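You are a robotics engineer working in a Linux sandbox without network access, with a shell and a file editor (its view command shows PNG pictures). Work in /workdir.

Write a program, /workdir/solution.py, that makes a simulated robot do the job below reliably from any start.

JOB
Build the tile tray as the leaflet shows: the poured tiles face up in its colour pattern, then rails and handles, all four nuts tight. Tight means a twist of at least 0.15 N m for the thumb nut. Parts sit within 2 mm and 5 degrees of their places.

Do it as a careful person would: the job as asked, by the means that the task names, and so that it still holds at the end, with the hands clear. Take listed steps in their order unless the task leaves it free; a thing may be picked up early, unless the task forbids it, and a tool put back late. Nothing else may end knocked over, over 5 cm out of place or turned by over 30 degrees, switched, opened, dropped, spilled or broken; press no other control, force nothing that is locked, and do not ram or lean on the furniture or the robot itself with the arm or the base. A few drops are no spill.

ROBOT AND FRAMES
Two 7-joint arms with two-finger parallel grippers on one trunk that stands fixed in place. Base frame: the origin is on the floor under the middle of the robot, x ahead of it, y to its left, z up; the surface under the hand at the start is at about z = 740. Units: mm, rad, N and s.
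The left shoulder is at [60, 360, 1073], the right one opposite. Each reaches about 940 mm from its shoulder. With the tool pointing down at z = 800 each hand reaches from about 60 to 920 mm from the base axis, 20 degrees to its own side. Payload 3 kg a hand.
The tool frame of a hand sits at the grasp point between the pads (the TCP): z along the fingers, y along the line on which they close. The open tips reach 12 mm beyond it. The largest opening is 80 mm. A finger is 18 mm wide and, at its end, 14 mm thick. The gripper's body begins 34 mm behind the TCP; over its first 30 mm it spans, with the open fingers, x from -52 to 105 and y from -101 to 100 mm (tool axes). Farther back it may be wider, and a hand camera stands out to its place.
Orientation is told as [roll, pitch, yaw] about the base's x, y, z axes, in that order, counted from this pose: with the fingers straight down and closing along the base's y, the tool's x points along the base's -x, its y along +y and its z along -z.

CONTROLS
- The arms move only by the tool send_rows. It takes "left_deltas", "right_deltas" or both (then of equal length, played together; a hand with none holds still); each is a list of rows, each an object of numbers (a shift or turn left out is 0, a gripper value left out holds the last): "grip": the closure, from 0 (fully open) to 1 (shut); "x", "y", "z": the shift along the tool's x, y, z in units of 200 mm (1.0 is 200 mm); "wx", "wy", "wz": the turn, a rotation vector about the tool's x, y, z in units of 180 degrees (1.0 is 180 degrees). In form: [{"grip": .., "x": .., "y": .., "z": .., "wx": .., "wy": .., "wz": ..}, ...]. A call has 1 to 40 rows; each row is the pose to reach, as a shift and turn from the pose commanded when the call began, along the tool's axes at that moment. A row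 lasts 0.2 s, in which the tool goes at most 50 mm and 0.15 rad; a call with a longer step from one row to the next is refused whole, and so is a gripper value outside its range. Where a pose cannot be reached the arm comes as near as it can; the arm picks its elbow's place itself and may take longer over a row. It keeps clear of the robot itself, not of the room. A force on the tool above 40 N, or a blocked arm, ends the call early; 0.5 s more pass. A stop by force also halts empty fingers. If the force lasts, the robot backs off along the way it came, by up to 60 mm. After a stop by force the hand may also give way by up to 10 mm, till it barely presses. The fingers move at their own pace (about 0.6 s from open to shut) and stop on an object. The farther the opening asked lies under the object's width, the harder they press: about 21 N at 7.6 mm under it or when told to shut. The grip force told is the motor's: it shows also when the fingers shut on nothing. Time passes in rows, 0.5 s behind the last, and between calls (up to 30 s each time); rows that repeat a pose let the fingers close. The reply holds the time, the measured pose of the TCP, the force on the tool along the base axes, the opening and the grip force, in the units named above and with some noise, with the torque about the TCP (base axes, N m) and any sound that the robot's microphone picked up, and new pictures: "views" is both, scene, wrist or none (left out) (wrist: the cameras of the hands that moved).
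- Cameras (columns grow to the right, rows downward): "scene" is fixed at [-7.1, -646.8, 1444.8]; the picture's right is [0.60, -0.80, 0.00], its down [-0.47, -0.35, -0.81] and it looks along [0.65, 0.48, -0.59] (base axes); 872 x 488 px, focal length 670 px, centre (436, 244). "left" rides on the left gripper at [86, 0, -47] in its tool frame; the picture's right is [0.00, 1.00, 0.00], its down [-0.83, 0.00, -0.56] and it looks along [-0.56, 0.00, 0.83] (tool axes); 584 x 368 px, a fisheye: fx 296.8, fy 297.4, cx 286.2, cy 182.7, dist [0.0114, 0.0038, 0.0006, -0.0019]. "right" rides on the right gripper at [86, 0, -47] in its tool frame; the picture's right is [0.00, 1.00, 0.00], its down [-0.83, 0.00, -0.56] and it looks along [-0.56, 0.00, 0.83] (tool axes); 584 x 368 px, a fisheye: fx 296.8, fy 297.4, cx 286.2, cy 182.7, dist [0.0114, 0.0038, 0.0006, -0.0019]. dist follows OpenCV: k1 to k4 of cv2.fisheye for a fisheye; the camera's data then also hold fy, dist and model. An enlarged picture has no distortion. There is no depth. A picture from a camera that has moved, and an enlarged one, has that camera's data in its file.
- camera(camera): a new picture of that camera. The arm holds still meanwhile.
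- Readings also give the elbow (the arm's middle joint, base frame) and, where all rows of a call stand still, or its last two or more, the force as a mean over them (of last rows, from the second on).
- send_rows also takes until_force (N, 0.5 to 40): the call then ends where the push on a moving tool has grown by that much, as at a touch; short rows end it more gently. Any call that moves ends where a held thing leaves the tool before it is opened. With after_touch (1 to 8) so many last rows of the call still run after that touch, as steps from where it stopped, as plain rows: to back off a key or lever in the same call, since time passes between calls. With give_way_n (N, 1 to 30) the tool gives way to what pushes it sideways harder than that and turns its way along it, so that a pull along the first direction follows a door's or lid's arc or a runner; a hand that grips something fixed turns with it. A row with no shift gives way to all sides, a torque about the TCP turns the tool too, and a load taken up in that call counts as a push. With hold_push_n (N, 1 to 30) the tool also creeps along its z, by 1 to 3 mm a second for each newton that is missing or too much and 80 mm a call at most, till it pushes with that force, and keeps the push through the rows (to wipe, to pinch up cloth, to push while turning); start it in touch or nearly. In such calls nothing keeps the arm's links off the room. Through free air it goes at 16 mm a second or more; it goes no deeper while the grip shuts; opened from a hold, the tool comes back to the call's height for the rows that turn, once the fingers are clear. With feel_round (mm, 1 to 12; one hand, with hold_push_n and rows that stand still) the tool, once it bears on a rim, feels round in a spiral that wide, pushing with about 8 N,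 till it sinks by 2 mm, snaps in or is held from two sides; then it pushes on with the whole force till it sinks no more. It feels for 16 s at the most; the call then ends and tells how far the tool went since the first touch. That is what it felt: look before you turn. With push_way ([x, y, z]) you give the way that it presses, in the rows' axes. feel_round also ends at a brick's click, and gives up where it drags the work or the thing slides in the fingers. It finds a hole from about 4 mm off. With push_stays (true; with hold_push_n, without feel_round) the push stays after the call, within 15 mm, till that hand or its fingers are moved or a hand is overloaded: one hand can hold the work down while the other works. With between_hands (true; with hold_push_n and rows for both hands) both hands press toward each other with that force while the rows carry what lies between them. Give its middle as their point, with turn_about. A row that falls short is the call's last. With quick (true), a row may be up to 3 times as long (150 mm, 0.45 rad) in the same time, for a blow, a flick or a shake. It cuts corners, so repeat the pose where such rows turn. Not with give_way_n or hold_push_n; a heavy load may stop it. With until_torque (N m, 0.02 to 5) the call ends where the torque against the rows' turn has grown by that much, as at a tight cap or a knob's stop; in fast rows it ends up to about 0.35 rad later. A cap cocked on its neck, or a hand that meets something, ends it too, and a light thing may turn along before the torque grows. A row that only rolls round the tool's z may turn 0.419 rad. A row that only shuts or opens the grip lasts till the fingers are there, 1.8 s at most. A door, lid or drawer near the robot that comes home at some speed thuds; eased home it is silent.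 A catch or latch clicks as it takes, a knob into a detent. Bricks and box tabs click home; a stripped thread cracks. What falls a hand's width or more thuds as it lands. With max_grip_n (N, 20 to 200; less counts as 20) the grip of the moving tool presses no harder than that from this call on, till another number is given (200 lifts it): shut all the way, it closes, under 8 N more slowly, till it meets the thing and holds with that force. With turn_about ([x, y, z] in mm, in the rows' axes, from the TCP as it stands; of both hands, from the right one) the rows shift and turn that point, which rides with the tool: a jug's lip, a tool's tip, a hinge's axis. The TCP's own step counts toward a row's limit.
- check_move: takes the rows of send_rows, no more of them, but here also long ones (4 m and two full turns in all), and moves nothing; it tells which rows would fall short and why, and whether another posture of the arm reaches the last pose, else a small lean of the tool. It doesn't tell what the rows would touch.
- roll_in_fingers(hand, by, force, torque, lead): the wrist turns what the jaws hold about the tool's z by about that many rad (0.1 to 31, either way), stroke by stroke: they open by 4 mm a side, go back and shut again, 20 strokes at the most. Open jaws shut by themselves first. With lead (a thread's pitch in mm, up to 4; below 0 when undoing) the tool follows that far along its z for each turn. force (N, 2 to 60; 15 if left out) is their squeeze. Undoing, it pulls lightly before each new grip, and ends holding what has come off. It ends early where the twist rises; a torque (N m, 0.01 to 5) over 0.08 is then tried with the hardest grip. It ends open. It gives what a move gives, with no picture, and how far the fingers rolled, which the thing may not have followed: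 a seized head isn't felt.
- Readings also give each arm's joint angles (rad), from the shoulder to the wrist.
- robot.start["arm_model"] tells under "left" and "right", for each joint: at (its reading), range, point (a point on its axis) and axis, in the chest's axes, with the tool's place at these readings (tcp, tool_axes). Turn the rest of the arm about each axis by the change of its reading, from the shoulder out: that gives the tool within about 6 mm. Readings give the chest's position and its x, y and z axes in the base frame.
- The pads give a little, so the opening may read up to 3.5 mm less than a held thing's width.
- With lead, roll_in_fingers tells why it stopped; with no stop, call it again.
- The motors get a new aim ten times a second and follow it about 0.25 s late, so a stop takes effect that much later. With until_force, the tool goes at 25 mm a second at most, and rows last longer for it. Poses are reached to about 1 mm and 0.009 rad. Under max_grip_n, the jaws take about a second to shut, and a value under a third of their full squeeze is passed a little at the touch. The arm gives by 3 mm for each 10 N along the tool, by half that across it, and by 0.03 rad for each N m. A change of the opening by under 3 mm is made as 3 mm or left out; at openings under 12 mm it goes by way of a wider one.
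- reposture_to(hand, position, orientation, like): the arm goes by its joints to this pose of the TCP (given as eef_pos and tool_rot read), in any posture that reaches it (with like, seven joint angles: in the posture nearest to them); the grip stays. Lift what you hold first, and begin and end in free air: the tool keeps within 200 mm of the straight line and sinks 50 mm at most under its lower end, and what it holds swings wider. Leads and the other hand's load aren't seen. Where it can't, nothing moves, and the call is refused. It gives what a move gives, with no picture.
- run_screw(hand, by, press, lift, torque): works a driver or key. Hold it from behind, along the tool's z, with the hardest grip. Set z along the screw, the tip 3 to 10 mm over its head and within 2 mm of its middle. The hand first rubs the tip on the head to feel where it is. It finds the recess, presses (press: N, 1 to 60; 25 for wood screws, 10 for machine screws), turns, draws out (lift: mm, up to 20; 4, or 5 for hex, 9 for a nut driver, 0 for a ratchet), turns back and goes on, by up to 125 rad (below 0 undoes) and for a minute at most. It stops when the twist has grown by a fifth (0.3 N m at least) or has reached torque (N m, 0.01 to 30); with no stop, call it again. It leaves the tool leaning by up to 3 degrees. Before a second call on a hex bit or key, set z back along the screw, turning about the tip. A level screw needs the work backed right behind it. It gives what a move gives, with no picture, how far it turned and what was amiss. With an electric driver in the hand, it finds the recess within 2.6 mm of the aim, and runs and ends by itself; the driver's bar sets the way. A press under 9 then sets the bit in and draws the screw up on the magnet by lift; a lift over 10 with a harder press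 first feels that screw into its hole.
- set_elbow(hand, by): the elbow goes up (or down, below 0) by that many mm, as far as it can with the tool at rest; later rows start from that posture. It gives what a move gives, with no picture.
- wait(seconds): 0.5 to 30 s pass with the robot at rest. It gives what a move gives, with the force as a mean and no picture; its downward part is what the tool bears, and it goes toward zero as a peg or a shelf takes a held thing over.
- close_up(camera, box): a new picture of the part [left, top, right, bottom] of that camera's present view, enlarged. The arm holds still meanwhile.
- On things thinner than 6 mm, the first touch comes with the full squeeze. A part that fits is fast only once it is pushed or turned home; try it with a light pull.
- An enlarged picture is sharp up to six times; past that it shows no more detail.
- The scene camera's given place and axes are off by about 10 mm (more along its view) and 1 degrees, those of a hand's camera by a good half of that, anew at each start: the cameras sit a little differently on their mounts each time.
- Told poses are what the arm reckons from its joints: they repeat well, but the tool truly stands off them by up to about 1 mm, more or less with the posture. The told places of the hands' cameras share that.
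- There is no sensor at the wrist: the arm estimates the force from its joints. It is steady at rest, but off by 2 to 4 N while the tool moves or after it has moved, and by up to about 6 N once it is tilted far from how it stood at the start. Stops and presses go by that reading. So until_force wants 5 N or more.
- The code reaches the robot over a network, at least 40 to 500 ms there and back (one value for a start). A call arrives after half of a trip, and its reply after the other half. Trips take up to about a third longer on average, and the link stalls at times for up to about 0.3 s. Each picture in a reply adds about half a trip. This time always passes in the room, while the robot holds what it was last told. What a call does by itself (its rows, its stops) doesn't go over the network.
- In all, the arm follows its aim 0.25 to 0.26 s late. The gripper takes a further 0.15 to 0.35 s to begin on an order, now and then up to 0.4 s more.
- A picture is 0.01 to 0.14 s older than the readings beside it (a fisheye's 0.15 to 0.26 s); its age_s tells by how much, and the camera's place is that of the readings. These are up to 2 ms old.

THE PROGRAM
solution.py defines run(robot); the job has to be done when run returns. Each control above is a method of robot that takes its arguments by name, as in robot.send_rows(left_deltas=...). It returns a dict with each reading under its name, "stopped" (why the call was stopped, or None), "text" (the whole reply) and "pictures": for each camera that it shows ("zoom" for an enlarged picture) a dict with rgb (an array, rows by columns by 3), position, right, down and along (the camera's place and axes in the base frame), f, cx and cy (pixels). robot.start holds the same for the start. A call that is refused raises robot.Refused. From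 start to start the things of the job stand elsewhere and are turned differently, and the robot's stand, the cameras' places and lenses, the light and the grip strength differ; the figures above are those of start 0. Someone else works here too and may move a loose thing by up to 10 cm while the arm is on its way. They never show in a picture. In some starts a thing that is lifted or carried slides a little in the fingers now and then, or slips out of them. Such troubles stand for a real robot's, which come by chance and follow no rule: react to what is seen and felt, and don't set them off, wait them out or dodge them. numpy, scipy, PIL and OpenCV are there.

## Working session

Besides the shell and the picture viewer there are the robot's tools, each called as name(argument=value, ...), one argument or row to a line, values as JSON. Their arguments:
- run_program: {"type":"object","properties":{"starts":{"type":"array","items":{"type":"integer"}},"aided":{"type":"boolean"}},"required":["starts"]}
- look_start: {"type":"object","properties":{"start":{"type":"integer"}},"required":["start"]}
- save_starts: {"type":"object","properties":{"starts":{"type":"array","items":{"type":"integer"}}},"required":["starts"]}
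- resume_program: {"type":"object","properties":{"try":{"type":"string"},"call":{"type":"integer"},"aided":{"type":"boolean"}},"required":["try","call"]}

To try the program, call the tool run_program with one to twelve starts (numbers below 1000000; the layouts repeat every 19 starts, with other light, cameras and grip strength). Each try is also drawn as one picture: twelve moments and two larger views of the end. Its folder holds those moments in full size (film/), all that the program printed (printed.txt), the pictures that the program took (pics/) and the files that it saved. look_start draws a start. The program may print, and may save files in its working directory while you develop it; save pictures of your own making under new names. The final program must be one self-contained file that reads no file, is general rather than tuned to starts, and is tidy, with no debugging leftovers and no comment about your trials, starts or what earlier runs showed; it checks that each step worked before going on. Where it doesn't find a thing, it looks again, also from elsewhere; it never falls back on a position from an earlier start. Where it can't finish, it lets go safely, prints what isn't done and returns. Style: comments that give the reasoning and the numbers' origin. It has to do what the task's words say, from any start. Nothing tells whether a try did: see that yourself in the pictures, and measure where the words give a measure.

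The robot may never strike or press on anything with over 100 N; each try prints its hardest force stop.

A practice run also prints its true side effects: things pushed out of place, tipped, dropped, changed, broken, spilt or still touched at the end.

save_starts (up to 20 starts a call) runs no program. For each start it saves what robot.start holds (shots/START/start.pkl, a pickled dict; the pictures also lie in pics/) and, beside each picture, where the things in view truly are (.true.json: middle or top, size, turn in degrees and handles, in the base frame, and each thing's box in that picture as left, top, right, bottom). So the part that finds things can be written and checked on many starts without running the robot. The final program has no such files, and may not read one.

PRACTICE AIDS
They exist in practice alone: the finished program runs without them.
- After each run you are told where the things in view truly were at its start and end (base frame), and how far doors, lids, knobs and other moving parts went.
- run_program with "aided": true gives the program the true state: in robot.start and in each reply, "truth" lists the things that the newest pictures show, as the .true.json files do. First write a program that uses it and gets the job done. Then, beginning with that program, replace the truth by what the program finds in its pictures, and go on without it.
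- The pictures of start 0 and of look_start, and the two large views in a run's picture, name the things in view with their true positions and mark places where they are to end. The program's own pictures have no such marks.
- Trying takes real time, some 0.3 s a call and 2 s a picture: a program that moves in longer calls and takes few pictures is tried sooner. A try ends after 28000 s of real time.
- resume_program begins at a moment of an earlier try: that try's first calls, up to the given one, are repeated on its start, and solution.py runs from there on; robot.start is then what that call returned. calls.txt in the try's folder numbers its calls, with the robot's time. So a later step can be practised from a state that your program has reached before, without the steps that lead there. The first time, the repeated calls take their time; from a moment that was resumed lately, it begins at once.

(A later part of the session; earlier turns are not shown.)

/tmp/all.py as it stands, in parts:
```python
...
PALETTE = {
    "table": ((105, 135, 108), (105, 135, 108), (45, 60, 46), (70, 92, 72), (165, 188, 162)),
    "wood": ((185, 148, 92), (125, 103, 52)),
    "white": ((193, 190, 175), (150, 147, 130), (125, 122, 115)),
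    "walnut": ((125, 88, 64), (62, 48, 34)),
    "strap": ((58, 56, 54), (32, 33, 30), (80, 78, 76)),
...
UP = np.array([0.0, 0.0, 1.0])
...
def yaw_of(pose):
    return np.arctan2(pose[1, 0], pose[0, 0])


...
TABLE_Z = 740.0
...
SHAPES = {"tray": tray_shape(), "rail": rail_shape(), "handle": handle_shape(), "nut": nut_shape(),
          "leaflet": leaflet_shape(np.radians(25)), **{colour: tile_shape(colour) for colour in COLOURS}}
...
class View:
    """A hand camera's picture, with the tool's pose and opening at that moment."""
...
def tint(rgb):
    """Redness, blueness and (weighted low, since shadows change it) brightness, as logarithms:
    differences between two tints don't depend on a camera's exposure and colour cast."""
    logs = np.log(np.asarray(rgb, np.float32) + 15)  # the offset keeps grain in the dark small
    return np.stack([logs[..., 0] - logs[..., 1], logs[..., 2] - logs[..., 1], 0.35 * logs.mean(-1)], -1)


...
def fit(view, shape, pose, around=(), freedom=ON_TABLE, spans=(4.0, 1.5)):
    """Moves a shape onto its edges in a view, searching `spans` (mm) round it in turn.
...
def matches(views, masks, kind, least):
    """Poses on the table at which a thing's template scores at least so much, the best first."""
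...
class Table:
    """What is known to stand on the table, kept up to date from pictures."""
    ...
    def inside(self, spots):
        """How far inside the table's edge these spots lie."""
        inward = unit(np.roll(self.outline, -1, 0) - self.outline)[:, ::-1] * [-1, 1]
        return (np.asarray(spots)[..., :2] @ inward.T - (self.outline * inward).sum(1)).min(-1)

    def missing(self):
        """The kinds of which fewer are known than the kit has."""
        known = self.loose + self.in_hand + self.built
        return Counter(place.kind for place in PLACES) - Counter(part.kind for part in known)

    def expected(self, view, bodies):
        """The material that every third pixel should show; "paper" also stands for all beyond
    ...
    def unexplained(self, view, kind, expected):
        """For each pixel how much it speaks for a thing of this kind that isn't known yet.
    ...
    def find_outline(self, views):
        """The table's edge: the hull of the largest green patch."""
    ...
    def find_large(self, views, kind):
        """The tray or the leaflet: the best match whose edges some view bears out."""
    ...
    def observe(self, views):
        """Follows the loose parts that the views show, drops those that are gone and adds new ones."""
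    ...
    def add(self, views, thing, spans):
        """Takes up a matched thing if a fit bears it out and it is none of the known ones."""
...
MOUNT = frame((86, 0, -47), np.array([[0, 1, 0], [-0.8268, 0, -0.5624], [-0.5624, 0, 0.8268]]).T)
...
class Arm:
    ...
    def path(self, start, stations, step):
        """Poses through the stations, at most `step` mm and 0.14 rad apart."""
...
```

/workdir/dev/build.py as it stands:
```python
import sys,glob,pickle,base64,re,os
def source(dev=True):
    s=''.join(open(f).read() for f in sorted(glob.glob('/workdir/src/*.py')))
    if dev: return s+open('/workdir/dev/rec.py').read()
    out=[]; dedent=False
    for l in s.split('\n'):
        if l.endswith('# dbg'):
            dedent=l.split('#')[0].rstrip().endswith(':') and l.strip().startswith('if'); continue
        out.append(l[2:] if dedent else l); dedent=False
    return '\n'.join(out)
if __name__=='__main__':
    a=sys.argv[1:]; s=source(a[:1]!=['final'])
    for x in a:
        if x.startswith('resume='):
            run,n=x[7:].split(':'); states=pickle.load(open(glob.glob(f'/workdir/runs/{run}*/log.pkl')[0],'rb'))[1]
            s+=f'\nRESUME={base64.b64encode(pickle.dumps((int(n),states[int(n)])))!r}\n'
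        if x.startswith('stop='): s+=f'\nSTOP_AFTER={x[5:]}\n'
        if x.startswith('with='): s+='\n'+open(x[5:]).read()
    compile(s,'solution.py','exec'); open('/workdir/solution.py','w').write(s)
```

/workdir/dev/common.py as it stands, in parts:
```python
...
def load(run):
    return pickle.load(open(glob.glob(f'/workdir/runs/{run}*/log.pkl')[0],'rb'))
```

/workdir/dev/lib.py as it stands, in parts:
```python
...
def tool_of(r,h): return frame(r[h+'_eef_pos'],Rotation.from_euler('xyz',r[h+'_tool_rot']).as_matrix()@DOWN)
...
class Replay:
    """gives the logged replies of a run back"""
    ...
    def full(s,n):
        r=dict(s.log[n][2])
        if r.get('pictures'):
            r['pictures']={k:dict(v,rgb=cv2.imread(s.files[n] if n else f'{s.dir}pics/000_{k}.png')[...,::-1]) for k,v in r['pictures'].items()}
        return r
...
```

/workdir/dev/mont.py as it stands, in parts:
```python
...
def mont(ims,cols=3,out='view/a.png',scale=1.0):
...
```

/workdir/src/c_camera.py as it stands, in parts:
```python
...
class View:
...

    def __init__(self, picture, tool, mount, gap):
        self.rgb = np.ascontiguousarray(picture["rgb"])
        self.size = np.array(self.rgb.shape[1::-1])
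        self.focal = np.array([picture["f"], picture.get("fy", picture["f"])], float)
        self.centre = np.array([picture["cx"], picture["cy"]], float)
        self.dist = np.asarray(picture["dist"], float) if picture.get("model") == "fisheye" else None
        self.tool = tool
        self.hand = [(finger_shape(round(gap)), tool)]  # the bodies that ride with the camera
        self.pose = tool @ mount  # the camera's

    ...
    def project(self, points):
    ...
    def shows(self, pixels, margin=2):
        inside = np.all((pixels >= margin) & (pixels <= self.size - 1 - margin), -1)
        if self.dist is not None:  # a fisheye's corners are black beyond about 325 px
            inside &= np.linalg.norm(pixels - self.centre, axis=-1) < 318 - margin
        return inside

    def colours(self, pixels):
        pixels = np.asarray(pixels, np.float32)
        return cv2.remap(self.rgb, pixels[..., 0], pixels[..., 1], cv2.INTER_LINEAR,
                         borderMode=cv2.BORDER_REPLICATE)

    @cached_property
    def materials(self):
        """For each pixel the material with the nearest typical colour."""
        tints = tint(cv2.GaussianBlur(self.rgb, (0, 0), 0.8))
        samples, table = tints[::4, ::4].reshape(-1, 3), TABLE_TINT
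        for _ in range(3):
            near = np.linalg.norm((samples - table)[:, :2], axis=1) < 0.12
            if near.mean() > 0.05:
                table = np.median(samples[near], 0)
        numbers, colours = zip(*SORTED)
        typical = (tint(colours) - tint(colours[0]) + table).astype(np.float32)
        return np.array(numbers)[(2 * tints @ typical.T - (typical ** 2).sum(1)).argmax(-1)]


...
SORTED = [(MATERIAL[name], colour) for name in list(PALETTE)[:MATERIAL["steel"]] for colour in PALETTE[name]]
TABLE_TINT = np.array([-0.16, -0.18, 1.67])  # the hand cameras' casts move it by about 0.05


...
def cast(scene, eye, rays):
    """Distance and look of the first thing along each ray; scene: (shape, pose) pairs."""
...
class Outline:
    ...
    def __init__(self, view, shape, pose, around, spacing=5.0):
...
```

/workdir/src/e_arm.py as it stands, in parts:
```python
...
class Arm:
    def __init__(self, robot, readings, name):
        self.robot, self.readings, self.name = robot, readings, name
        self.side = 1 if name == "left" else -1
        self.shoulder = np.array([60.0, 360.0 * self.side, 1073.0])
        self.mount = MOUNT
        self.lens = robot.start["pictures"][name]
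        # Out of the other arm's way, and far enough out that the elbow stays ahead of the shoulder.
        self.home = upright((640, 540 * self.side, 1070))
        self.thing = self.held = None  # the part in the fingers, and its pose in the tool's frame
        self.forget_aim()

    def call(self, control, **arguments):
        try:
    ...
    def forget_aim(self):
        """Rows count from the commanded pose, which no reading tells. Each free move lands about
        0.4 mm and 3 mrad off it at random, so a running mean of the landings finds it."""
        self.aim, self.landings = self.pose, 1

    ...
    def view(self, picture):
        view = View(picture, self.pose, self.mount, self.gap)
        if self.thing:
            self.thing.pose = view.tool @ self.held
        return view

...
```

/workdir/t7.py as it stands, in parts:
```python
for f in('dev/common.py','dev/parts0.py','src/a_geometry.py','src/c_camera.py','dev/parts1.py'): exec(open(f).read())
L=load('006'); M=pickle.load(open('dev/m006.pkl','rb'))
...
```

```bash
cd /workdir; sed -n 331,660p src/g_job.py
```

```text
            self.travel(arm, raised(pose @ inverse(arm.held), 70))
            table.observe([arm.look()])
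            if table.relief(12).clearance(Thing(thing.kind, pose).points) > -1:
                break
        note('set down', thing.kind, pose[:3, 3])  # dbg
        tool = planner.trying = pose @ inverse(arm.held)
        self.travel(arm, raised(tool, 20))
        arm.feel(raised(tool, -1), 6, 6)
        self.take_off(arm)
        arm.set_gap(width + 8)
        thing.pose, thing.on_top = level(*thing.pose[:2, 3], TABLE_Z, yaw_of(thing.pose)), False
        table.loose.append(thing)
        arm.move(raised(arm.aim, 30))

    def shift(self, move):
        """Carries out a Move or a Drag."""
        if move is None:
            raise Mishap("a part can't be gripped where it lies")
        if isinstance(move, Drag):
            note('drag', move.thing.kind, move.arm.name, move.thing.pose[:3, 3], move.shift, 'cost', move.cost)  # dbg
            before = move.thing.pose
            self.approach(move.arm, move.thing, move.tool)
            self.push(move._replace(tool=shifted(move.tool, (move.thing.pose - before)[:3, 3])))
            self.glance(move.arm)
        else:
            self.pick(move.grip)
            self.set_down(move.grip.arm, move.takers, move.reserved)

    def slide_tray(self, places):
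        """One step toward a spot where the arms reach all of these places."""
        table = self.table
        grip, goal, in_the_way = self.planner.tray_move(places)
        note('tray move', goal[:3, 3], np.degrees(yaw_of(goal)), [thing.kind for thing in in_the_way])  # dbg
        if in_the_way:
            reserved = [(SHAPES["tray"], pose) for pose in between(table.tray.pose, goal)]
            self.shift(self.planner.freeing_move(in_the_way, self.arms, reserved))
            return
        arm, way = grip.arm, inverse(grip.pose) @ grip.tool
        self.planner.trying = grip.tool
        self.travel(arm, raised(grip.tool, 130), OPEN)
        self.glance(arm)
        self.measure_tray(arm.zoom(box(table.tray.pose, 270, 220, STUD_TOP)))
        if any(swept(table.tray.pose, goal, thing.points) for thing in table.loose):
            return
        self.close_on(arm, table.tray.pose @ way, grip.opening, BAR_WIDTH + 1)
        blocked = arm.send([pose @ way for pose in between(table.tray.pose, goal)[1:]], 8, until_force=20)
        table.tray.pose = arm.pose @ inverse(way)
        arm.set_gap(grip.opening)
        arm.move(raised(arm.aim, 130), raised(arm.aim, 130), step=30)
        arm.set_gap(OPEN)
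        self.measure_tray(arm.zoom(box(table.tray.pose, 290, 240, STUD_TOP)))
        if blocked:
            raise Mishap(blocked)

    # -- mounting

    def line_up(self, arm, place):
        """Brings the held part to where one picture shows both it and its place; returns the
        tool's pose with the part seated. A bar would hide its studs, so it waits beside the tray."""
        table, handling = self.table, HANDLING[place.kind]
        is_bar = handling.symmetry == 2
        for _ in range(3):
            _, seat = self.planner.seat(arm, arm.held, place, table.relief(2), leeway=3)
            if seat is None:
                raise Mishap("the part can't be mounted as it is held")
            way, tool = inverse(table.tray.pose) @ seat, seat @ inverse(arm.held)
            outward = unit(seat[:3, 3] - apply(table.tray.pose, UP * place.z))
            self.planner.trying = tool
            self.hover(arm, shifted(tool, outward * 35 * is_bar + UP * (36 if place.kind in COLOURS else handling.entry + 14)))
            size = (200, 150) if is_bar else (110, 110)
            view = arm.zoom(np.vstack([box(level(*tool[:2, 3], seat[2, 3], yaw_of(seat)), *size, 0),
                                       apply(arm.pose @ arm.held, CORNERS[place.kind])]))
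            slid = self.measure_held(arm, view)
            held = SHAPES[place.kind], view.tool @ arm.held
            self.measure_tray(view, held)
            if place.kind not in COLOURS:
                self.measure_stud(view, held)
            if not slid and apart(table.tray.pose @ way, seat) < 6:
                break
        return table.tray.pose @ way @ inverse(arm.held)

    def lower(self, arm, place, tool):
        """Lowers a tile or a bar by feel till it may be let go; tells whether it got there."""
        handling = HANDLING[place.kind]
        drop = min(self.planner.drop(self.table.relief(2), place.kind, tool), handling.drop)
        arm.move(raised(tool, handling.entry + 10), raised(tool, handling.entry + 10), raised(tool, handling.entry + 5), step=20)
        # A bar's end that misses its stud hardly pushes back: it tips in the fingers, which only a picture shows.
        for height in sorted({max(handling.entry - 12, drop), drop}, reverse=True):
            arm.feel(raised(tool, height), 5, 7)
            note('  lowered', height, *dpose(raised(tool, height), arm.pose, True))  # dbg
            if arm.pose[2, 3] > tool[2, 3] + height + 2:
                return False
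            # Each move lands with a new small error: a tile that hangs off centre gets another try.
            for _ in range(3 * (place.kind in COLOURS)):
                if apart(arm.pose, tool) < 0.6:
                    break
                arm.move(raised(tool, height + 3), raised(tool, height), step=3)
                note('  again', *dpose(raised(tool, height), arm.pose, True))  # dbg
            if self.measure_held(arm, self.held_view(arm)):
                return False
        return True

    def start_nut(self, arm, place, tool):
        """Sets a nut on its stud. A centred one sinks 3 mm over the tip, one that misses under 1 mm."""
        top = raised(tool, HANDLING["nut"].entry)
        arm.move(raised(top, 3), step=10)
        arm.feel(raised(top, -8), 1, 5)
        note('  nut', *dpose(top, arm.pose, True))  # dbg
        return arm.pose[2, 3] < top[2, 3] - 2 and apart(arm.pose, top) < 1.3

    def tighten(self, arm, place):
        """Runs a nut down its 6 turns of 1 mm thread, to twice the twist that counts as tight."""
        for _ in range(4):
            reply = arm.call("roll_in_fingers", hand=arm.name, by=25, torque=0.3, lead=1.0)
            arm.forget_aim()
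            note('  rolled', reply.get('fingers rolled'), reply['stopped'], arm.pose[:3, 3])  # dbg
            if reply["stopped"]:
                if "twist" in reply["stopped"]:
                    self.tight.add(place)
                break
        arm.set_gap(NUT_WIDTH + 12)

    def mount(self, grip, place):
        arm = grip.arm
        self.pick(grip)
        for _ in range(4):
            tool = self.line_up(arm, place)
            if (self.start_nut if place.kind == "nut" else self.lower)(arm, place, tool):
                break
            arm.move(raised(tool, HANDLING[place.kind].entry + 14), step=10)
        else:
            raise Mishap("the part won't go into its place")
        self.take_off(arm)
        self.table.built.append(place)
        if place.kind == "nut":
            self.tighten(arm, place)
        else:
            arm.set_gap(HANDLING[place.kind].width + 8)
        arm.move(raised(arm.aim, 25), step=25)

    # -- checking

    def inspect(self, place):
        """Looks at a mounted part, each time from another side if the reach allows, and at a bar
        across its length, where a raised end shows. Returns its pose, or None if it isn't there."""
        table, kind = self.table, place.kind
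        seat, size = table.tray.pose @ place.pose, CORNERS[kind].max(0) * (2, 2, 1)
        is_bar = HANDLING[kind].symmetry == 2
        poses = [upright(apply(pose, UP * (130 if is_bar else 85)), yaw_of(pose) + np.pi / 2)
                 for pose in symmetric(kind, seat)]
        arm, pose = min(itertools.product(self.arms, poses), key=lambda option: self.planner.effort(*option))
        self.planner.trying = pose
        self.hover(arm, pose, OPEN)
        view = arm.zoom(box(seat, *(size + (90, 90, 0))))
        self.measure_tray(view, (SHAPES[kind], seat), without=place)
        seat, around = table.tray.pose @ place.pose, table.bodies(place)
        fits = [fit(view, SHAPES[kind], seat, around, visible(kind, MOUNTED * wide), spans)
                for wide, spans in ((1, (3, 1.5, 1)), (2, (16, 8, 4, 2, 1)))]
        pose, support = fits[int(fits[1][1] > fits[0][1] + 0.05)]
        likeness = table.sight(view, Thing(kind, pose), around)[1]
        note('  seated', support, likeness, displacement(kind, seat, pose), *dpose(seat, pose), fits[1][1])  # dbg
        return pose if support > 0.4 and likeness > 0.5 else None

    def is_seated(self, place, pose):
        """A seated part's corners are measured up to 2.5 mm off their places; one that hangs
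        on a ridge has a corner 6 mm up, and a bar on a stud's top 13 mm or more."""
        seat = self.table.tray.pose @ place.pose
        if pose is None:
            return False
        if place.kind == "nut":
            return apart(pose, seat) < 3 and (pose - seat)[2, 3] < 2.5
        return displacement(place.kind, seat, pose) < 3.8

    def check(self, place):
        """Tells whether a mounted part is as it should be; if not, takes one step to mend that."""
        table, planner = self.table, self.planner
        pose = self.inspect(place)
        if not self.is_seated(place, pose):  # a second look, before good work is undone
            planner.failed.append(planner.trying)
            pose = self.inspect(place)
        if self.is_seated(place, pose) and (place.kind != "nut" or place in self.tight):
            return True
        self.mended[place] += 1
        print('mending', PLACES.index(place), place.kind)  # dbg
        seat, thing = table.tray.pose @ place.pose, Thing(place.kind, pose, on_top=True)
        if pose is not None and place.kind == "nut" and apart(pose, seat) < 3:
            if self.mended[place] > 4:
                raise Unfinished("a nut won't run down its stud")
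            self.tight.discard(place)
            grip = min(planner.grips(thing, True, table.relief(2, place)), key=lambda grip: grip.cost, default=None)
            if grip is None:
                raise Mishap("the nut can't be gripped on its stud")
            self.travel(grip.arm, raised(grip.tool, 40))
            self.close_on(grip.arm, grip.tool, grip.opening, NUT_WIDTH)
            self.tighten(grip.arm, place)
            grip.arm.move(raised(grip.arm.aim, 25), step=25)
            return False
        if pose is not None and self.may_nudge(place, pose):
            shift = (seat - pose)[:3, 3] * (1, 1, 0)
            if drag := planner.fingertip(thing, shift + 1.5 * unit(shift), table.relief(1, place)):
                self.hover(drag.arm, raised(drag.tool, 30))
                self.push(drag)
                return False
        table.built.remove(place)
        self.tight.discard(place)
        if pose is None:
            raise Mishap("the part isn't in its place")
        table.loose.append(thing)
        return False

    def may_nudge(self, place, pose):
        """Whether a tile lies so near to its pocket that it will fall in when slid toward it."""
        seat = self.table.tray.pose @ place.pose
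        return (place.kind in COLOURS and self.mended[place] <= 4
                and displacement(place.kind, seat, nearest(place.kind, pose, seat)) < 14)

    # -- the order of work

    def advance(self, place):
        """One step toward filling a place; tells whether it is done."""
        table, planner = self.table, self.planner
        if place in table.built:
            return self.check(place)
        things = [thing for thing in table.loose if thing.kind == place.kind]
        seat = table.tray.pose @ place.pose
        fallen_in = [thing for thing in things if self.may_nudge(place, thing.pose)
                     or self.is_seated(place, nearest(place.kind, thing.pose, seat))]
        on_tray = [thing for thing in table.loose if thing.on_top]
        open_places = [other for other in PLACES if other not in table.built]
        if fallen_in:
            table.loose.remove(fallen_in[0])
            table.built.append(place)
        elif on_tray:
            self.shift(planner.freeing_move(on_tray, planner.takers(place)))
        elif not things:
            self.search(place.kind)
            if not any(thing.kind == place.kind for thing in table.loose):
                raise Mishap(f"no {place.kind} part is to be seen")
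        elif not planner.workable(open_places):
            self.slide_tray(open_places)
        elif grip := planner.mounting_grip(place):
            self.mount(grip, place)
        else:
            self.shift(planner.freeing_move(things, planner.takers(place)))
        return False

    def recover(self):
        """Frees the hands and looks at everything anew."""
        lost = None
        for arm in self.arms:
            arm.call("wait", seconds=0.5)
            arm.forget_aim()
            if arm.thing and abs(arm.gap - HANDLING[arm.thing.kind].width + 1) < 4:
                arm.move(raised(arm.aim, 35), step=15)
                self.set_down(arm, self.arms)
                continue
            if arm.thing:
                lost = self.take_off(arm).kind
            elif arm.readings[arm.name + "_grip_force"] > 5 and arm.gap > 3:
                arm.set_gap(arm.gap + 8)
            if arm.aim[2, 3] < TABLE_Z + 120:
                arm.move(raised(arm.aim, 60), step=20)
        self.survey()
        if lost:  # it may lie on the tray, in the way of the next part
            self.search(lost)

    def fill(self, place):
        note('=== PLACE', PLACES.index(place), place.kind)  # dbg
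        trouble, mishaps = None, 0
        for _ in range(40):
            try:
                if trouble:
                    self.recover()
                    trouble = None
                self.planner.trying = None
                self.arms[0].robot.checkpoint(self)  # dbg
                if self.advance(place):
                    return
            except Mishap as mishap:
                trouble, mishaps = mishap, mishaps + 1
                print('mishap at', PLACES.index(place), place.kind, str(mishap)[:70])  # dbg
                note('!!! MISHAP', mishap)  # dbg
                if self.planner.trying is not None:
                    self.planner.failed.append(self.planner.trying)
                if mishaps > 8:
                    break
        raise Unfinished(trouble or "no way was found to bring the next part to its place")

    def retire(self):
        """Lays down what is still held and takes both hands away."""
        for arm in self.arms:
            for _ in range(3):
                try:
                    if arm.thing:
                        self.set_down(arm, self.arms)
                    self.park(arm)
                    break
                except (Mishap, Unfinished) as trouble:
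                    print(f"The {arm.name} hand couldn't be put away: {trouble}")
                    self.planner.failed.append(self.planner.trying if self.planner.trying is not None else arm.aim)


def run(robot):
    robot = Rec(robot)  # dbg
    job, places = Job(robot), list(PLACES)
    try:
        if not robot.restore(job):  # dbg
          job.get_bearings()
        places = places[max(len(job.table.built) - 1, 0) + robot.done:] if job.table.built else places  # dbg
        while places:
            robot.done = 0; robot.place = places[0]  # dbg
            job.fill(places[0])
            places.pop(0)
    except Unfinished as trouble:
        print(f"Not finished, since {trouble}. Still to be mounted: {dict(Counter(place.kind for place in places))}")
    except Exception:  # dbg
        robot.save(); raise  # dbg
    job.retire()
    robot.save()  # dbg
```

```bash
cd /workdir; cat dev/common.py dev/mont.py dev/cases.py dev/held.py; ls runs/022_start150* runs/022_start150*/pics | head -50; cat > /tmp/t.py <<'E'
import sys; sys.path.insert(0,'/workdir/dev')
from lib import *
r=Replay('022_start150'); R=dict(r.log[0][2]); views=[]
for n in sorted(r.log):
    if n==0: continue
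    name,kw,rep=r.log[n]; R.update(rep)
    if name=='camera':
        h=kw['camera']; views.append(View(r.full(n)['pictures'][h],tool_of(R,h),MOUNT,R[h+'_finger_gap']))
views=views[:6]
t=Table(); t.find_outline(views); print(t.outline.min(0),t.outline.max(0))
for kind in ('leaflet','tray'):
    masks=[t.unexplained(v,kind,t.expected(v,[])) for v in views]
    for pose in matches(views,masks,kind,0.2):
        shape=SHAPES[kind]
        print(kind,pose[:3,3],np.degrees(yaw_of(pose)),t.inside(pose[:3,3]),[round(fit(v,shape,pose,spans=(14,8,4,2))[1],2) for v in views])
    print(len(matches(views,masks,kind,0.4)))
cols=np.array([c[0] for c in PALETTE.values()],np.uint8)
im=np.vstack([np.hstack([v.rgb,cols[v.materials]]) for v in views[:4]])
cv2.imwrite('view/a.png',im[...,::-1])
E
python3 /tmp/t.py
```

```text
import numpy as np, cv2, pickle, sys, time, json, glob, os
from scipy.spatial.transform import Rotation
from scipy.optimize import least_squares
from scipy import ndimage
np.set_printoptions(precision=2,suppress=True,linewidth=200)
sys.path.insert(0,'/workdir/dev')
from mont import mont
def load(run):
    return pickle.load(open(glob.glob(f'/workdir/runs/{run}*/log.pkl')[0],'rb'))
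import cv2,numpy as np,sys
def mont(ims,cols=3,out='view/a.png',scale=1.0):
    ims=[cv2.imread(i) if isinstance(i,str) else i for i in ims]
    if scale!=1: ims=[cv2.resize(i,None,fx=scale,fy=scale,interpolation=cv2.INTER_AREA) for i in ims]
    w=max(i.shape[1] for i in ims); rows=[]
    for k in range(0,len(ims),cols):
        sub=ims[k:k+cols]; h=max(i.shape[0] for i in sub); row=np.zeros((h,w*cols,3),np.uint8)
        for j,i in enumerate(sub): row[:i.shape[0],j*w:j*w+i.shape[1]]=i
        rows.append(row)
    cv2.imwrite(out,np.vstack(rows))
if __name__=='__main__':
    mont(sys.argv[2:],int(sys.argv[1]))
"""Collects the tray measurements of logged runs (by replaying the log's own readings)."""
import sys; sys.path.insert(0,'/workdir/dev')
from lib import *
import re
def cases(run):
    r=Replay(run); lines=open(r.dir+'trace.txt').read().split('\n'); out=[]; n=0; cp=None; place=0; R={}; reads={}
    for k,(a,kw,rep) in sorted(r.log.items()):
        if not isinstance(rep,str): R.update(rep)
        if a=='close_up': reads[k]=dict(R)
    for i,l in enumerate(lines):
        if re.match(r'\d+ ',l): n=int(l.split()[0])
        if l.startswith('## checkpoint'): cp=int(l.split()[2])
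        if l.startswith('## === PLACE'): place=int(l.split()[3])
        if l.startswith('##   tray') and n in reads and not (out and out[-1]['n']==n):
            v=[float(x) for x in re.findall(r'-?\d+\.?\d*',l)]
            h=r.log[n][1]['camera']; st=r.states[cp]; R=reads[n]
            view=View(r.full(n)['pictures']['zoom'],tool_of(R,h),st['arms'][h=='right']['mount'],R[h+'_finger_gap'])
            out.append(dict(n=n,view=view,state=st,place=PLACES[place],holding=R[h+'_grip_force']>5,old=v,arm=h,built=[PLACES[i] for i in st['built']],
                            pose=level(v[1],v[2],740,np.radians(v[4]))))
    return out
def held_of(c):
    kind=c['place'].kind; return as_held(np.eye(4),grip_poses(kind,True)[0][1])
import sys,glob,re
for run in sys.argv[1:]:
  for d in sorted(glob.glob(f'/workdir/runs/{run}*/')):
    kind=''
    try: L=open(d+'trace.txt').read().split('\n')
    except: L=open(d+'printed.txt').read().split('\n')
    for l in L:
        if l.startswith('## pick'): kind=l[8:22]+l[-10:]; k=0
        if l.startswith('##   held'):
            v=[float(x) for x in re.findall(r'-?\d+\.?\d*',l)]; k+=1
            if len(v)>=14 and "nut" not in kind and (max(map(abs,v[8:11]))>1.6 or max(map(abs,v[11:14]))>22 or v[0]<0.4): print(d[-13:-1],kind,k,l[2:])
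runs/022_start150:
calls.txt
film
film.png
log.pkl
pics
printed.txt
solution.py
trace.txt

runs/022_start150/pics:
000_left.json
000_left.png
000_right.json
000_right.png
000_scene.json
000_scene.png
003_right.json
003_right.png
006_right.json
006_right.png
008_right.json
008_right.png
012_left.json
012_left.png
014_left.json
014_left.png
016_left.json
016_left.png
019_left.json
019_left.png
021_left.json
021_left.png
023_left.json
023_left.png
026_left.json
026_left.png
028_left.json
028_left.png
032_right.json
032_right.png
034_right.json
034_right.png
037_right.json
037_right.png
039_right.json
039_right.png
042_right.json
042_right.png
044_right.json
[458. 119.] [1181.  731.]
0
tray [569.18 443.99 740.  ] 104.0 111.1840252654224 [0.0, 0.0, 0.24, 0.07, 0.03, 0.03]
tray [560.18 431.99 740.  ] 112.0 102.1840252654224 [0.0, 0.0, 0.13, 0.15, 0.04, 0.06]
0
```

View /workdir/view/a.png

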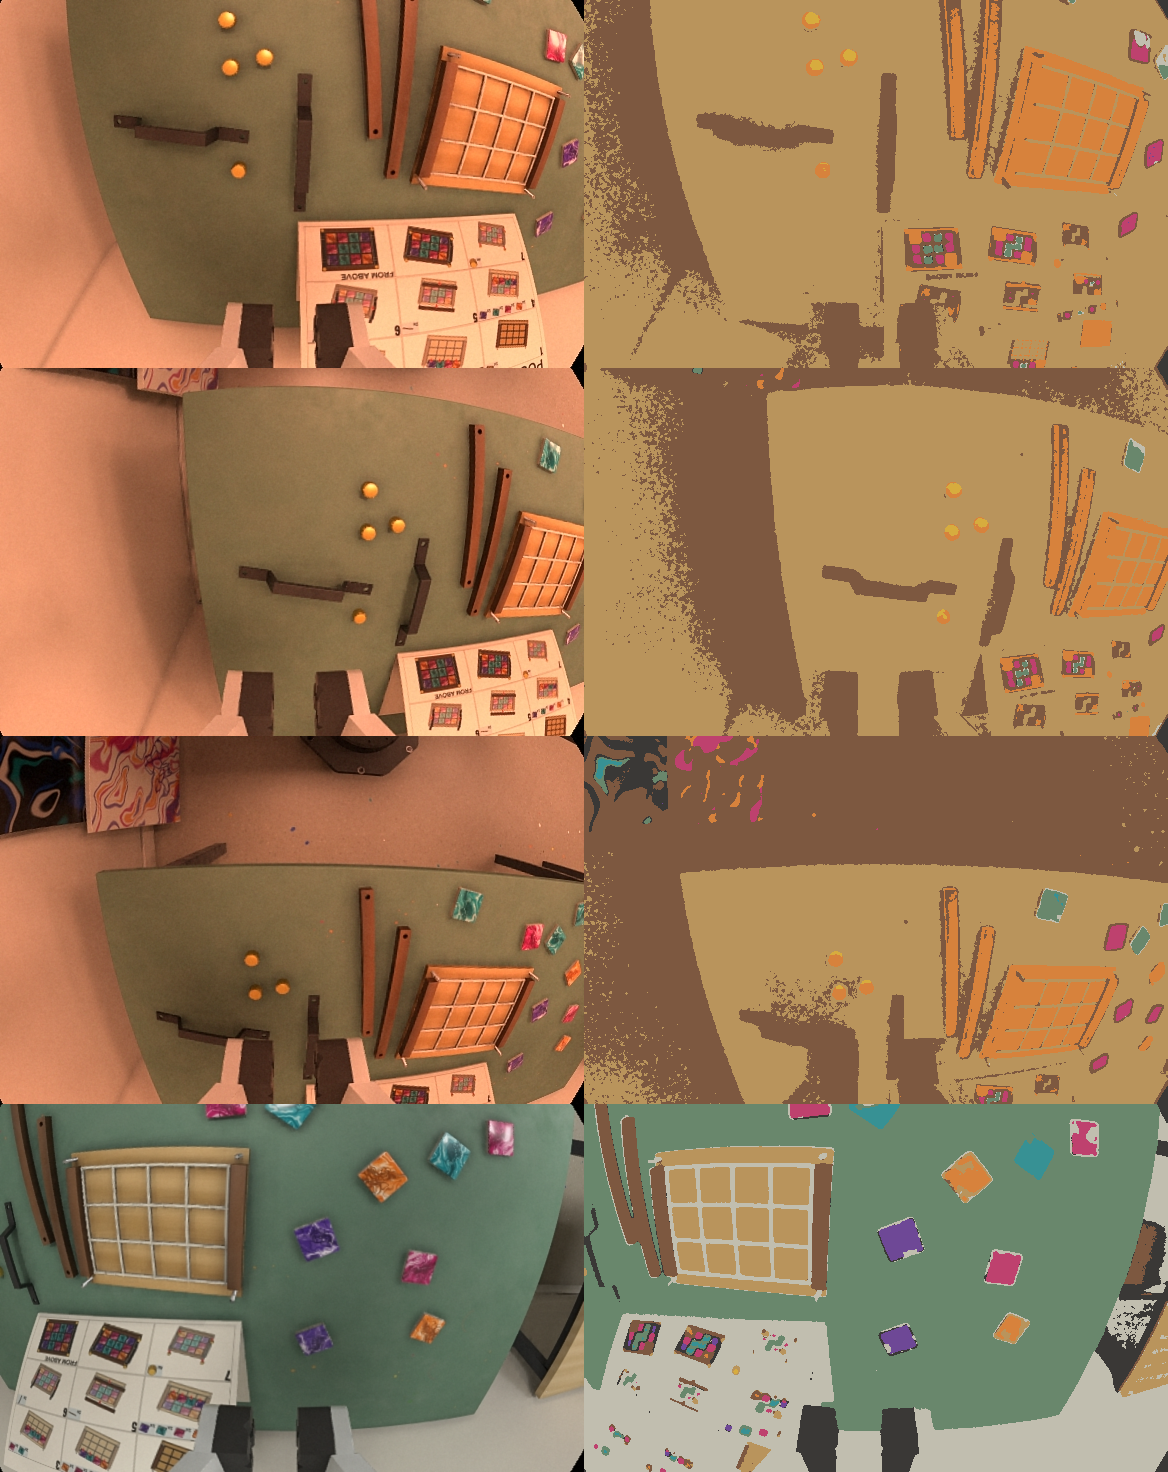

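save_starts(
  starts=[200,201,202,203,204,205,206,207,208,209,210,211,212,213,214,215,216,217,218,219],
)

```text
shots/200: start.pkl, pics/000_scene.true.json, pics/000_right.true.json, pics/000_left.true.json
shots/201: start.pkl, pics/000_scene.true.json, pics/000_right.true.json, pics/000_left.true.json
shots/202: start.pkl, pics/000_scene.true.json, pics/000_right.true.json, pics/000_left.true.json
shots/203: start.pkl, pics/000_scene.true.json, pics/000_right.true.json, pics/000_left.true.json
shots/204: start.pkl, pics/000_scene.true.json, pics/000_right.true.json, pics/000_left.true.json
shots/205: start.pkl, pics/000_scene.true.json, pics/000_right.true.json, pics/000_left.true.json
shots/206: start.pkl, pics/000_scene.true.json, pics/000_right.true.json, pics/000_left.true.json
shots/207: start.pkl, pics/000_scene.true.json, pics/000_right.true.json, pics/000_left.true.json
shots/208: start.pkl, pics/000_scene.true.json, pics/000_right.true.json, pics/000_left.true.json
shots/209: start.pkl, pics/000_scene.true.json, pics/000_right.true.json, pics/000_left.true.json
shots/210: start.pkl, pics/000_scene.true.json, pics/000_right.true.json, pics/000_left.true.json
shots/211: start.pkl, pics/000_scene.true.json, pics/000_right.true.json, pics/000_left.true.json
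shots/212: start.pkl, pics/000_scene.true.json, pics/000_right.true.json, pics/000_left.true.json
shots/213: start.pkl, pics/000_scene.true.json, pics/000_right.true.json, pics/000_left.true.json
shots/214: start.pkl, pics/000_scene.true.json, pics/000_right.true.json, pics/000_left.true.json
shots/215: start.pkl, pics/000_scene.true.json, pics/000_right.true.json, pics/000_left.true.json
shots/216: start.pkl, pics/000_scene.true.json, pics/000_right.true.json, pics/000_left.true.json
shots/217: start.pkl, pics/000_scene.true.json, pics/000_right.true.json, pics/000_left.true.json
shots/218: start.pkl, pics/000_scene.true.json, pics/000_right.true.json, pics/000_left.true.json
shots/219: start.pkl, pics/000_scene.true.json, pics/000_right.true.json, pics/000_left.true.json
```

save_starts(
  starts=[220,221,222,223,224,225,226,227,228,229,230,231,232,233,234,235,236,237,238,239],
)

```text
shots/220: start.pkl, pics/000_scene.true.json, pics/000_right.true.json, pics/000_left.true.json
shots/221: start.pkl, pics/000_scene.true.json, pics/000_right.true.json, pics/000_left.true.json
shots/222: start.pkl, pics/000_scene.true.json, pics/000_right.true.json, pics/000_left.true.json
shots/223: start.pkl, pics/000_scene.true.json, pics/000_right.true.json, pics/000_left.true.json
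shots/224: start.pkl, pics/000_scene.true.json, pics/000_right.true.json, pics/000_left.true.json
shots/225: start.pkl, pics/000_scene.true.json, pics/000_right.true.json, pics/000_left.true.json
shots/226: start.pkl, pics/000_scene.true.json, pics/000_right.true.json, pics/000_left.true.json
shots/227: start.pkl, pics/000_scene.true.json, pics/000_right.true.json, pics/000_left.true.json
shots/228: start.pkl, pics/000_scene.true.json, pics/000_right.true.json, pics/000_left.true.json
shots/229: start.pkl, pics/000_scene.true.json, pics/000_right.true.json, pics/000_left.true.json
shots/230: start.pkl, pics/000_scene.true.json, pics/000_right.true.json, pics/000_left.true.json
shots/231: start.pkl, pics/000_scene.true.json, pics/000_right.true.json, pics/000_left.true.json
shots/232: start.pkl, pics/000_scene.true.json, pics/000_right.true.json, pics/000_left.true.json
shots/233: start.pkl, pics/000_scene.true.json, pics/000_right.true.json, pics/000_left.true.json
shots/234: start.pkl, pics/000_scene.true.json, pics/000_right.true.json, pics/000_left.true.json
shots/235: start.pkl, pics/000_scene.true.json, pics/000_right.true.json, pics/000_left.true.json
shots/236: start.pkl, pics/000_scene.true.json, pics/000_right.true.json, pics/000_left.true.json
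shots/237: start.pkl, pics/000_scene.true.json, pics/000_right.true.json, pics/000_left.true.json
shots/238: start.pkl, pics/000_scene.true.json, pics/000_right.true.json, pics/000_left.true.json
shots/239: start.pkl, pics/000_scene.true.json, pics/000_right.true.json, pics/000_left.true.json
```

save_starts(
  starts=[240,241,242,243,244,245,246,247,248,249,250,251,252,253,254,255,256,257,258,150],
)

```text
shots/240: start.pkl, pics/000_scene.true.json, pics/000_right.true.json, pics/000_left.true.json
shots/241: start.pkl, pics/000_scene.true.json, pics/000_right.true.json, pics/000_left.true.json
shots/242: start.pkl, pics/000_scene.true.json, pics/000_right.true.json, pics/000_left.true.json
shots/243: start.pkl, pics/000_scene.true.json, pics/000_right.true.json, pics/000_left.true.json
shots/244: start.pkl, pics/000_scene.true.json, pics/000_right.true.json, pics/000_left.true.json
shots/245: start.pkl, pics/000_scene.true.json, pics/000_right.true.json, pics/000_left.true.json
shots/246: start.pkl, pics/000_scene.true.json, pics/000_right.true.json, pics/000_left.true.json
shots/247: start.pkl, pics/000_scene.true.json, pics/000_right.true.json, pics/000_left.true.json
shots/248: start.pkl, pics/000_scene.true.json, pics/000_right.true.json, pics/000_left.true.json
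shots/249: start.pkl, pics/000_scene.true.json, pics/000_right.true.json, pics/000_left.true.json
shots/250: start.pkl, pics/000_scene.true.json, pics/000_right.true.json, pics/000_left.true.json
shots/251: start.pkl, pics/000_scene.true.json, pics/000_right.true.json, pics/000_left.true.json
shots/252: start.pkl, pics/000_scene.true.json, pics/000_right.true.json, pics/000_left.true.json
shots/253: start.pkl, pics/000_scene.true.json, pics/000_right.true.json, pics/000_left.true.json
shots/254: start.pkl, pics/000_scene.true.json, pics/000_right.true.json, pics/000_left.true.json
shots/255: start.pkl, pics/000_scene.true.json, pics/000_right.true.json, pics/000_left.true.json
shots/256: start.pkl, pics/000_scene.true.json, pics/000_right.true.json, pics/000_left.true.json
shots/257: start.pkl, pics/000_scene.true.json, pics/000_right.true.json, pics/000_left.true.json
shots/258: start.pkl, pics/000_scene.true.json, pics/000_right.true.json, pics/000_left.true.json
shots/150: start.pkl, pics/000_scene.true.json, pics/000_right.true.json, pics/000_left.true.json
```

```bash
cd /workdir; cat > /tmp/t.py <<'E'
import sys; sys.path.insert(0,'/workdir/dev')
from lib import *
rows=[]
dirs=sorted(glob.glob('shots/*/pics'))+sorted(glob.glob('runs/*/pics'))
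seen=set()
for d in dirs:
    s=int(d.split('/')[1].split('start')[-1])
    if s in seen or not os.path.exists(d+'/000_left.png'): continue
    seen.add(s)
    for h in('left','right'):
        im=cv2.imread(f'{d}/000_{h}.png')[...,::-1]
        t=tint(cv2.GaussianBlur(im,(0,0),1.5))[:260,60:520].reshape(-1,3)
        H,xe,ye=np.histogram2d(t[:,0],t[:,1],bins=100,range=[[-1,1],[-1,1]]); H=ndimage.gaussian_filter(H,1.5)
        i,j=np.unravel_index(H.argmax(),H.shape); m=np.array([xe[i],ye[j]])+0.01
        near=np.linalg.norm(t[:,:2]-m,axis=1)<0.1
        rows.append((s,h,np.median(t[near],0),near.mean(),d))
print(len(rows))
T=np.array([r[2] for r in rows]); print(np.percentile(T,[0,2,10,50,90,98,100],axis=0))
dev=np.linalg.norm(T[:,:2]-np.median(T,0)[:2],axis=1)
for k in np.argsort(-dev)[:20]: print(rows[k][:4],round(dev[k],2))
pickle.dump(rows,open('/tmp/casts.pkl','wb'))
sel=list(np.argsort(-dev)[:8])+list(np.argsort(T[:,2])[:2])+list(np.argsort(-T[:,2])[:2])
mont([f'{rows[k][4]}/000_{rows[k][1]}.png' for k in sel],4,scale=0.6)
print([rows[k][:2] for k in sel])
E
python3 /tmp/t.py
```

```text
244
[[-0.23 -0.37  1.52]
 [-0.21 -0.23  1.55]
 [-0.18 -0.22  1.59]
 [-0.15 -0.18  1.65]
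 [-0.1  -0.14  1.72]
 [ 0.08 -0.12  1.74]
 [ 0.2  -0.09  1.76]]
(150, 'right', array([ 0.2 , -0.37,  1.6 ], dtype=float32), np.float64(0.6117892976588629)) 0.4
(227, 'left', array([ 0.12, -0.15,  1.67], dtype=float32), np.float64(0.4531020066889632)) 0.27
(999999, 'left', array([ 0.11, -0.15,  1.7 ], dtype=float32), np.float64(0.5549498327759197)) 0.26
(238, 'left', array([ 0.1 , -0.14,  1.7 ], dtype=float32), np.float64(0.4914799331103679)) 0.26
(200, 'left', array([ 0.08, -0.12,  1.7 ], dtype=float32), np.float64(0.4603511705685619)) 0.23
(101, 'left', array([ 0.08, -0.12,  1.72], dtype=float32), np.float64(0.5519565217391305)) 0.23
(124, 'left', array([ 0.05, -0.12,  1.73], dtype=float32), np.float64(0.4336204013377926)) 0.21
(253, 'left', array([ 0.05, -0.11,  1.71], dtype=float32), np.float64(0.4609866220735786)) 0.21
(215, 'right', array([ 0.04, -0.12,  1.7 ], dtype=float32), np.float64(0.5038127090301003)) 0.2
(203, 'right', array([-0.03, -0.23,  1.56], dtype=float32), np.float64(0.5527341137123746)) 0.13
(131, 'right', array([-0.05, -0.24,  1.63], dtype=float32), np.float64(0.6392976588628763)) 0.12
(216, 'left', array([-0.22, -0.09,  1.65], dtype=float32), np.float64(0.6216889632107023)) 0.11
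(209, 'right', array([-0.07, -0.25,  1.61], dtype=float32), np.float64(0.6507441471571906)) 0.11
(209, 'left', array([-0.07, -0.23,  1.65], dtype=float32), np.float64(0.6444983277591974)) 0.09
(241, 'right', array([-0.23, -0.13,  1.55], dtype=float32), np.float64(0.3776170568561873)) 0.09
(3, 'right', array([-0.08, -0.22,  1.63], dtype=float32), np.float64(0.49073578595317724)) 0.09
(114, 'left', array([-0.09, -0.23,  1.69], dtype=float32), np.float64(0.6141638795986623)) 0.08
(231, 'left', array([-0.19, -0.11,  1.67], dtype=float32), np.float64(0.6468311036789298)) 0.08
(122, 'left', array([-0.08, -0.22,  1.73], dtype=float32), np.float64(0.6003260869565218)) 0.08
(214, 'left', array([-0.23, -0.16,  1.68], dtype=float32), np.float64(0.7197658862876254)) 0.08
[(150, 'right'), (227, 'left'), (999999, 'left'), (238, 'left'), (200, 'left'), (101, 'left'), (124, 'left'), (253, 'left'), (221, 'right'), (129, 'right'), (240, 'left'), (104, 'left')]
```

View /workdir/view/a.png

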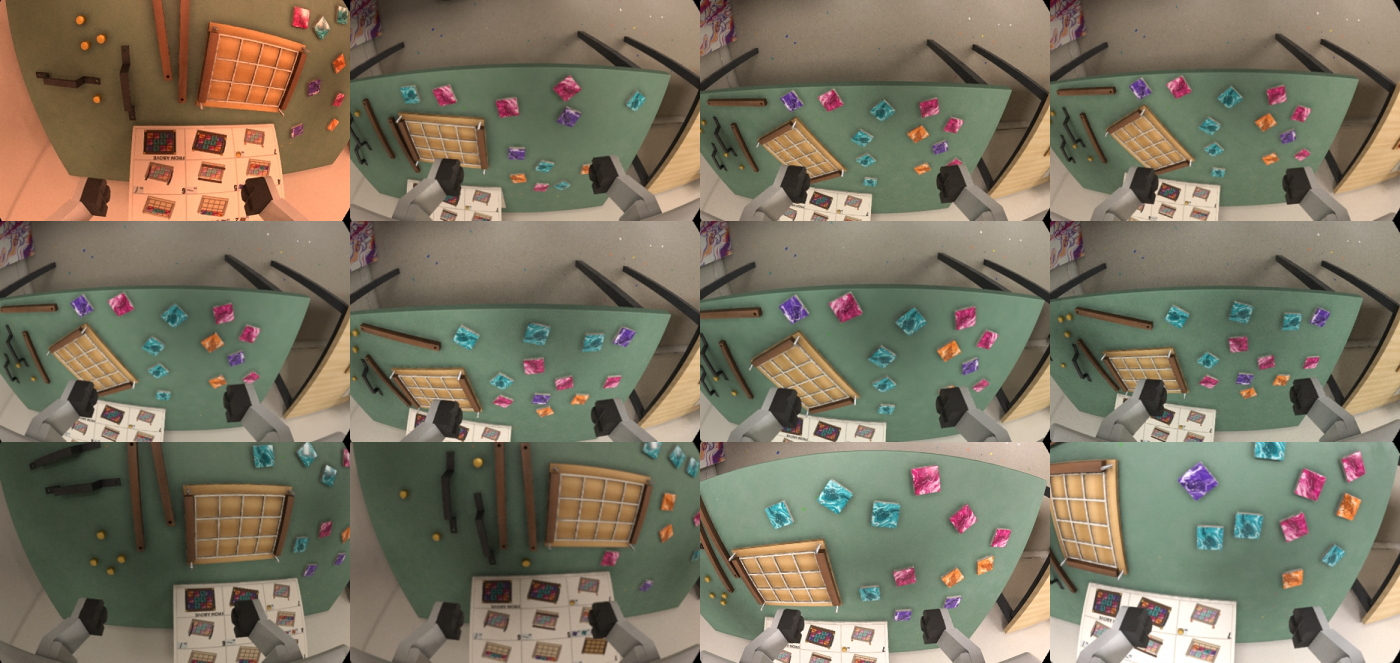

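```bash
cd /workdir; python3 - <<'E'
import re
def sub(f,a,b,n=1):
    s=open(f).read(); assert s.count(a)>=1,(f,a); open(f,'w').write(s.replace(a,b) if n==0 else s.replace(a,b,n))
sub('src/c_camera.py','''    def __init__(self, picture, tool, mount, gap):
        self.rgb = np.ascontiguousarray(picture["rgb"])
''','''    def __init__(self, picture, tool, mount, gap, green=None):
        self.rgb = np.ascontiguousarray(picture["rgb"])
        self.green = green  # the table's tint in this camera
''')
sub('src/c_camera.py','''    @cached_property
    def materials''','''    def table_tint(self):
        """The commonest tint on the table's middle. It differs with each camera's colour cast."""
        pixels = self.project(np.mgrid[450:850:8, -600:600:8, :1].reshape(3, -1).T + UP * TABLE_Z)
        samples = tint(self.colours(pixels[None, self.shows(pixels)])[0])
        alike = np.linalg.norm(samples[::10, None, :2] - samples[:, :2], axis=-1) < 0.06
        return np.median(samples[alike[alike.sum(1).argmax()]], 0)

    @cached_property
    def materials''')
sub('src/c_camera.py','reshape(-1, 3), TABLE_TINT','reshape(-1, 3), self.green')
sub('src/c_camera.py','''TABLE_TINT = np.array([-0.16, -0.18, 1.67])  # the hand cameras' casts move it by about 0.05
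''','')
sub('src/e_arm.py','''        self.forget_aim()

    def call(''','''        self.green = View(self.lens, self.pose, MOUNT, self.gap).table_tint() if self.lens else None  # dbg
        self.forget_aim()

    def call(''')
sub('src/e_arm.py','View(picture, self.pose, self.mount, self.gap)','View(picture, self.pose, self.mount, self.gap, self.green)')
E
cat > /tmp/t.py <<'E'
import sys; sys.path.insert(0,'/workdir/dev')
from lib import *
rows=[]
for d in sorted(glob.glob('shots/*/')):
    if not os.path.exists(d+'start.pkl'): continue
    s=pickle.load(open(d+'start.pkl','rb'))
    for h in('left','right'):
        v=View(s['pictures'][h],tool_of(s,h),MOUNT,80); t=time.time(); g=v.table_tint()
        rows.append((d,h,g,time.time()-t,s[h+'_eef_pos']))
T=np.array([r[2] for r in rows]); print(len(T),np.percentile(T,[0,2,10,50,90,98,100],axis=0), np.percentile([r[4] for r in rows if r[1]=='left'],[0,100],axis=0))
dev=np.linalg.norm(T[:,:2]-np.median(T,0)[:2],axis=1)
for k in np.argsort(-dev)[:6]: print(rows[k][:4],round(dev[k],2))
r=Replay('022_start150'); R=dict(r.log[0][2]); views=[]
G={h:View(r.start['pictures'][h],tool_of(R,h),MOUNT,80).table_tint() for h in('left','right')}
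for n in sorted(r.log):
    if n==0: continue
    name,kw,rep=r.log[n]; R.update(rep)
    if name=='camera':
        h=kw['camera']; views.append(View(r.full(n)['pictures'][h],tool_of(R,h),MOUNT,R[h+'_finger_gap'],G[h]))
views=views[:6]
t=Table(); t.find_outline(views); print(t.outline.min(0),t.outline.max(0))
t.leaflet=t.find_large(views,'leaflet'); t.tray=t.find_large(views,'tray'); t.observe(views); print(t.missing())
cols=np.array([c[0] for c in PALETTE.values()],np.uint8)
im=np.vstack([np.hstack([v.rgb,cols[v.materials]]) for v in views[:2]])
cv2.imwrite('view/a.png',im[...,::-1])
E
python3 /tmp/t.py
```

```text
174 [[-0.23 -0.36  1.51]
 [-0.22 -0.23  1.57]
 [-0.18 -0.21  1.6 ]
 [-0.15 -0.18  1.65]
 [-0.11 -0.14  1.7 ]
 [-0.08 -0.12  1.73]
 [ 0.2  -0.1   1.74]] [[ 359.   160.7  980.3]
 [ 645.6  457.5 1087.5]]
('shots/150/', 'right', array([ 0.2 , -0.36,  1.6 ], dtype=float32), 0.0768282413482666) 0.4
('shots/203/', 'right', array([-0.03, -0.23,  1.56], dtype=float32), 0.06003546714782715) 0.13
('shots/216/', 'left', array([-0.22, -0.1 ,  1.63], dtype=float32), 0.08625078201293945) 0.11
('shots/209/', 'right', array([-0.07, -0.25,  1.62], dtype=float32), 0.06558990478515625) 0.1
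('shots/241/', 'right', array([-0.23, -0.13,  1.56], dtype=float32), 0.0538179874420166) 0.09
('shots/209/', 'left', array([-0.07, -0.23,  1.64], dtype=float32), 0.06307196617126465) 0.09
[ 458. -577.] [1298.  731.]
Counter()
```

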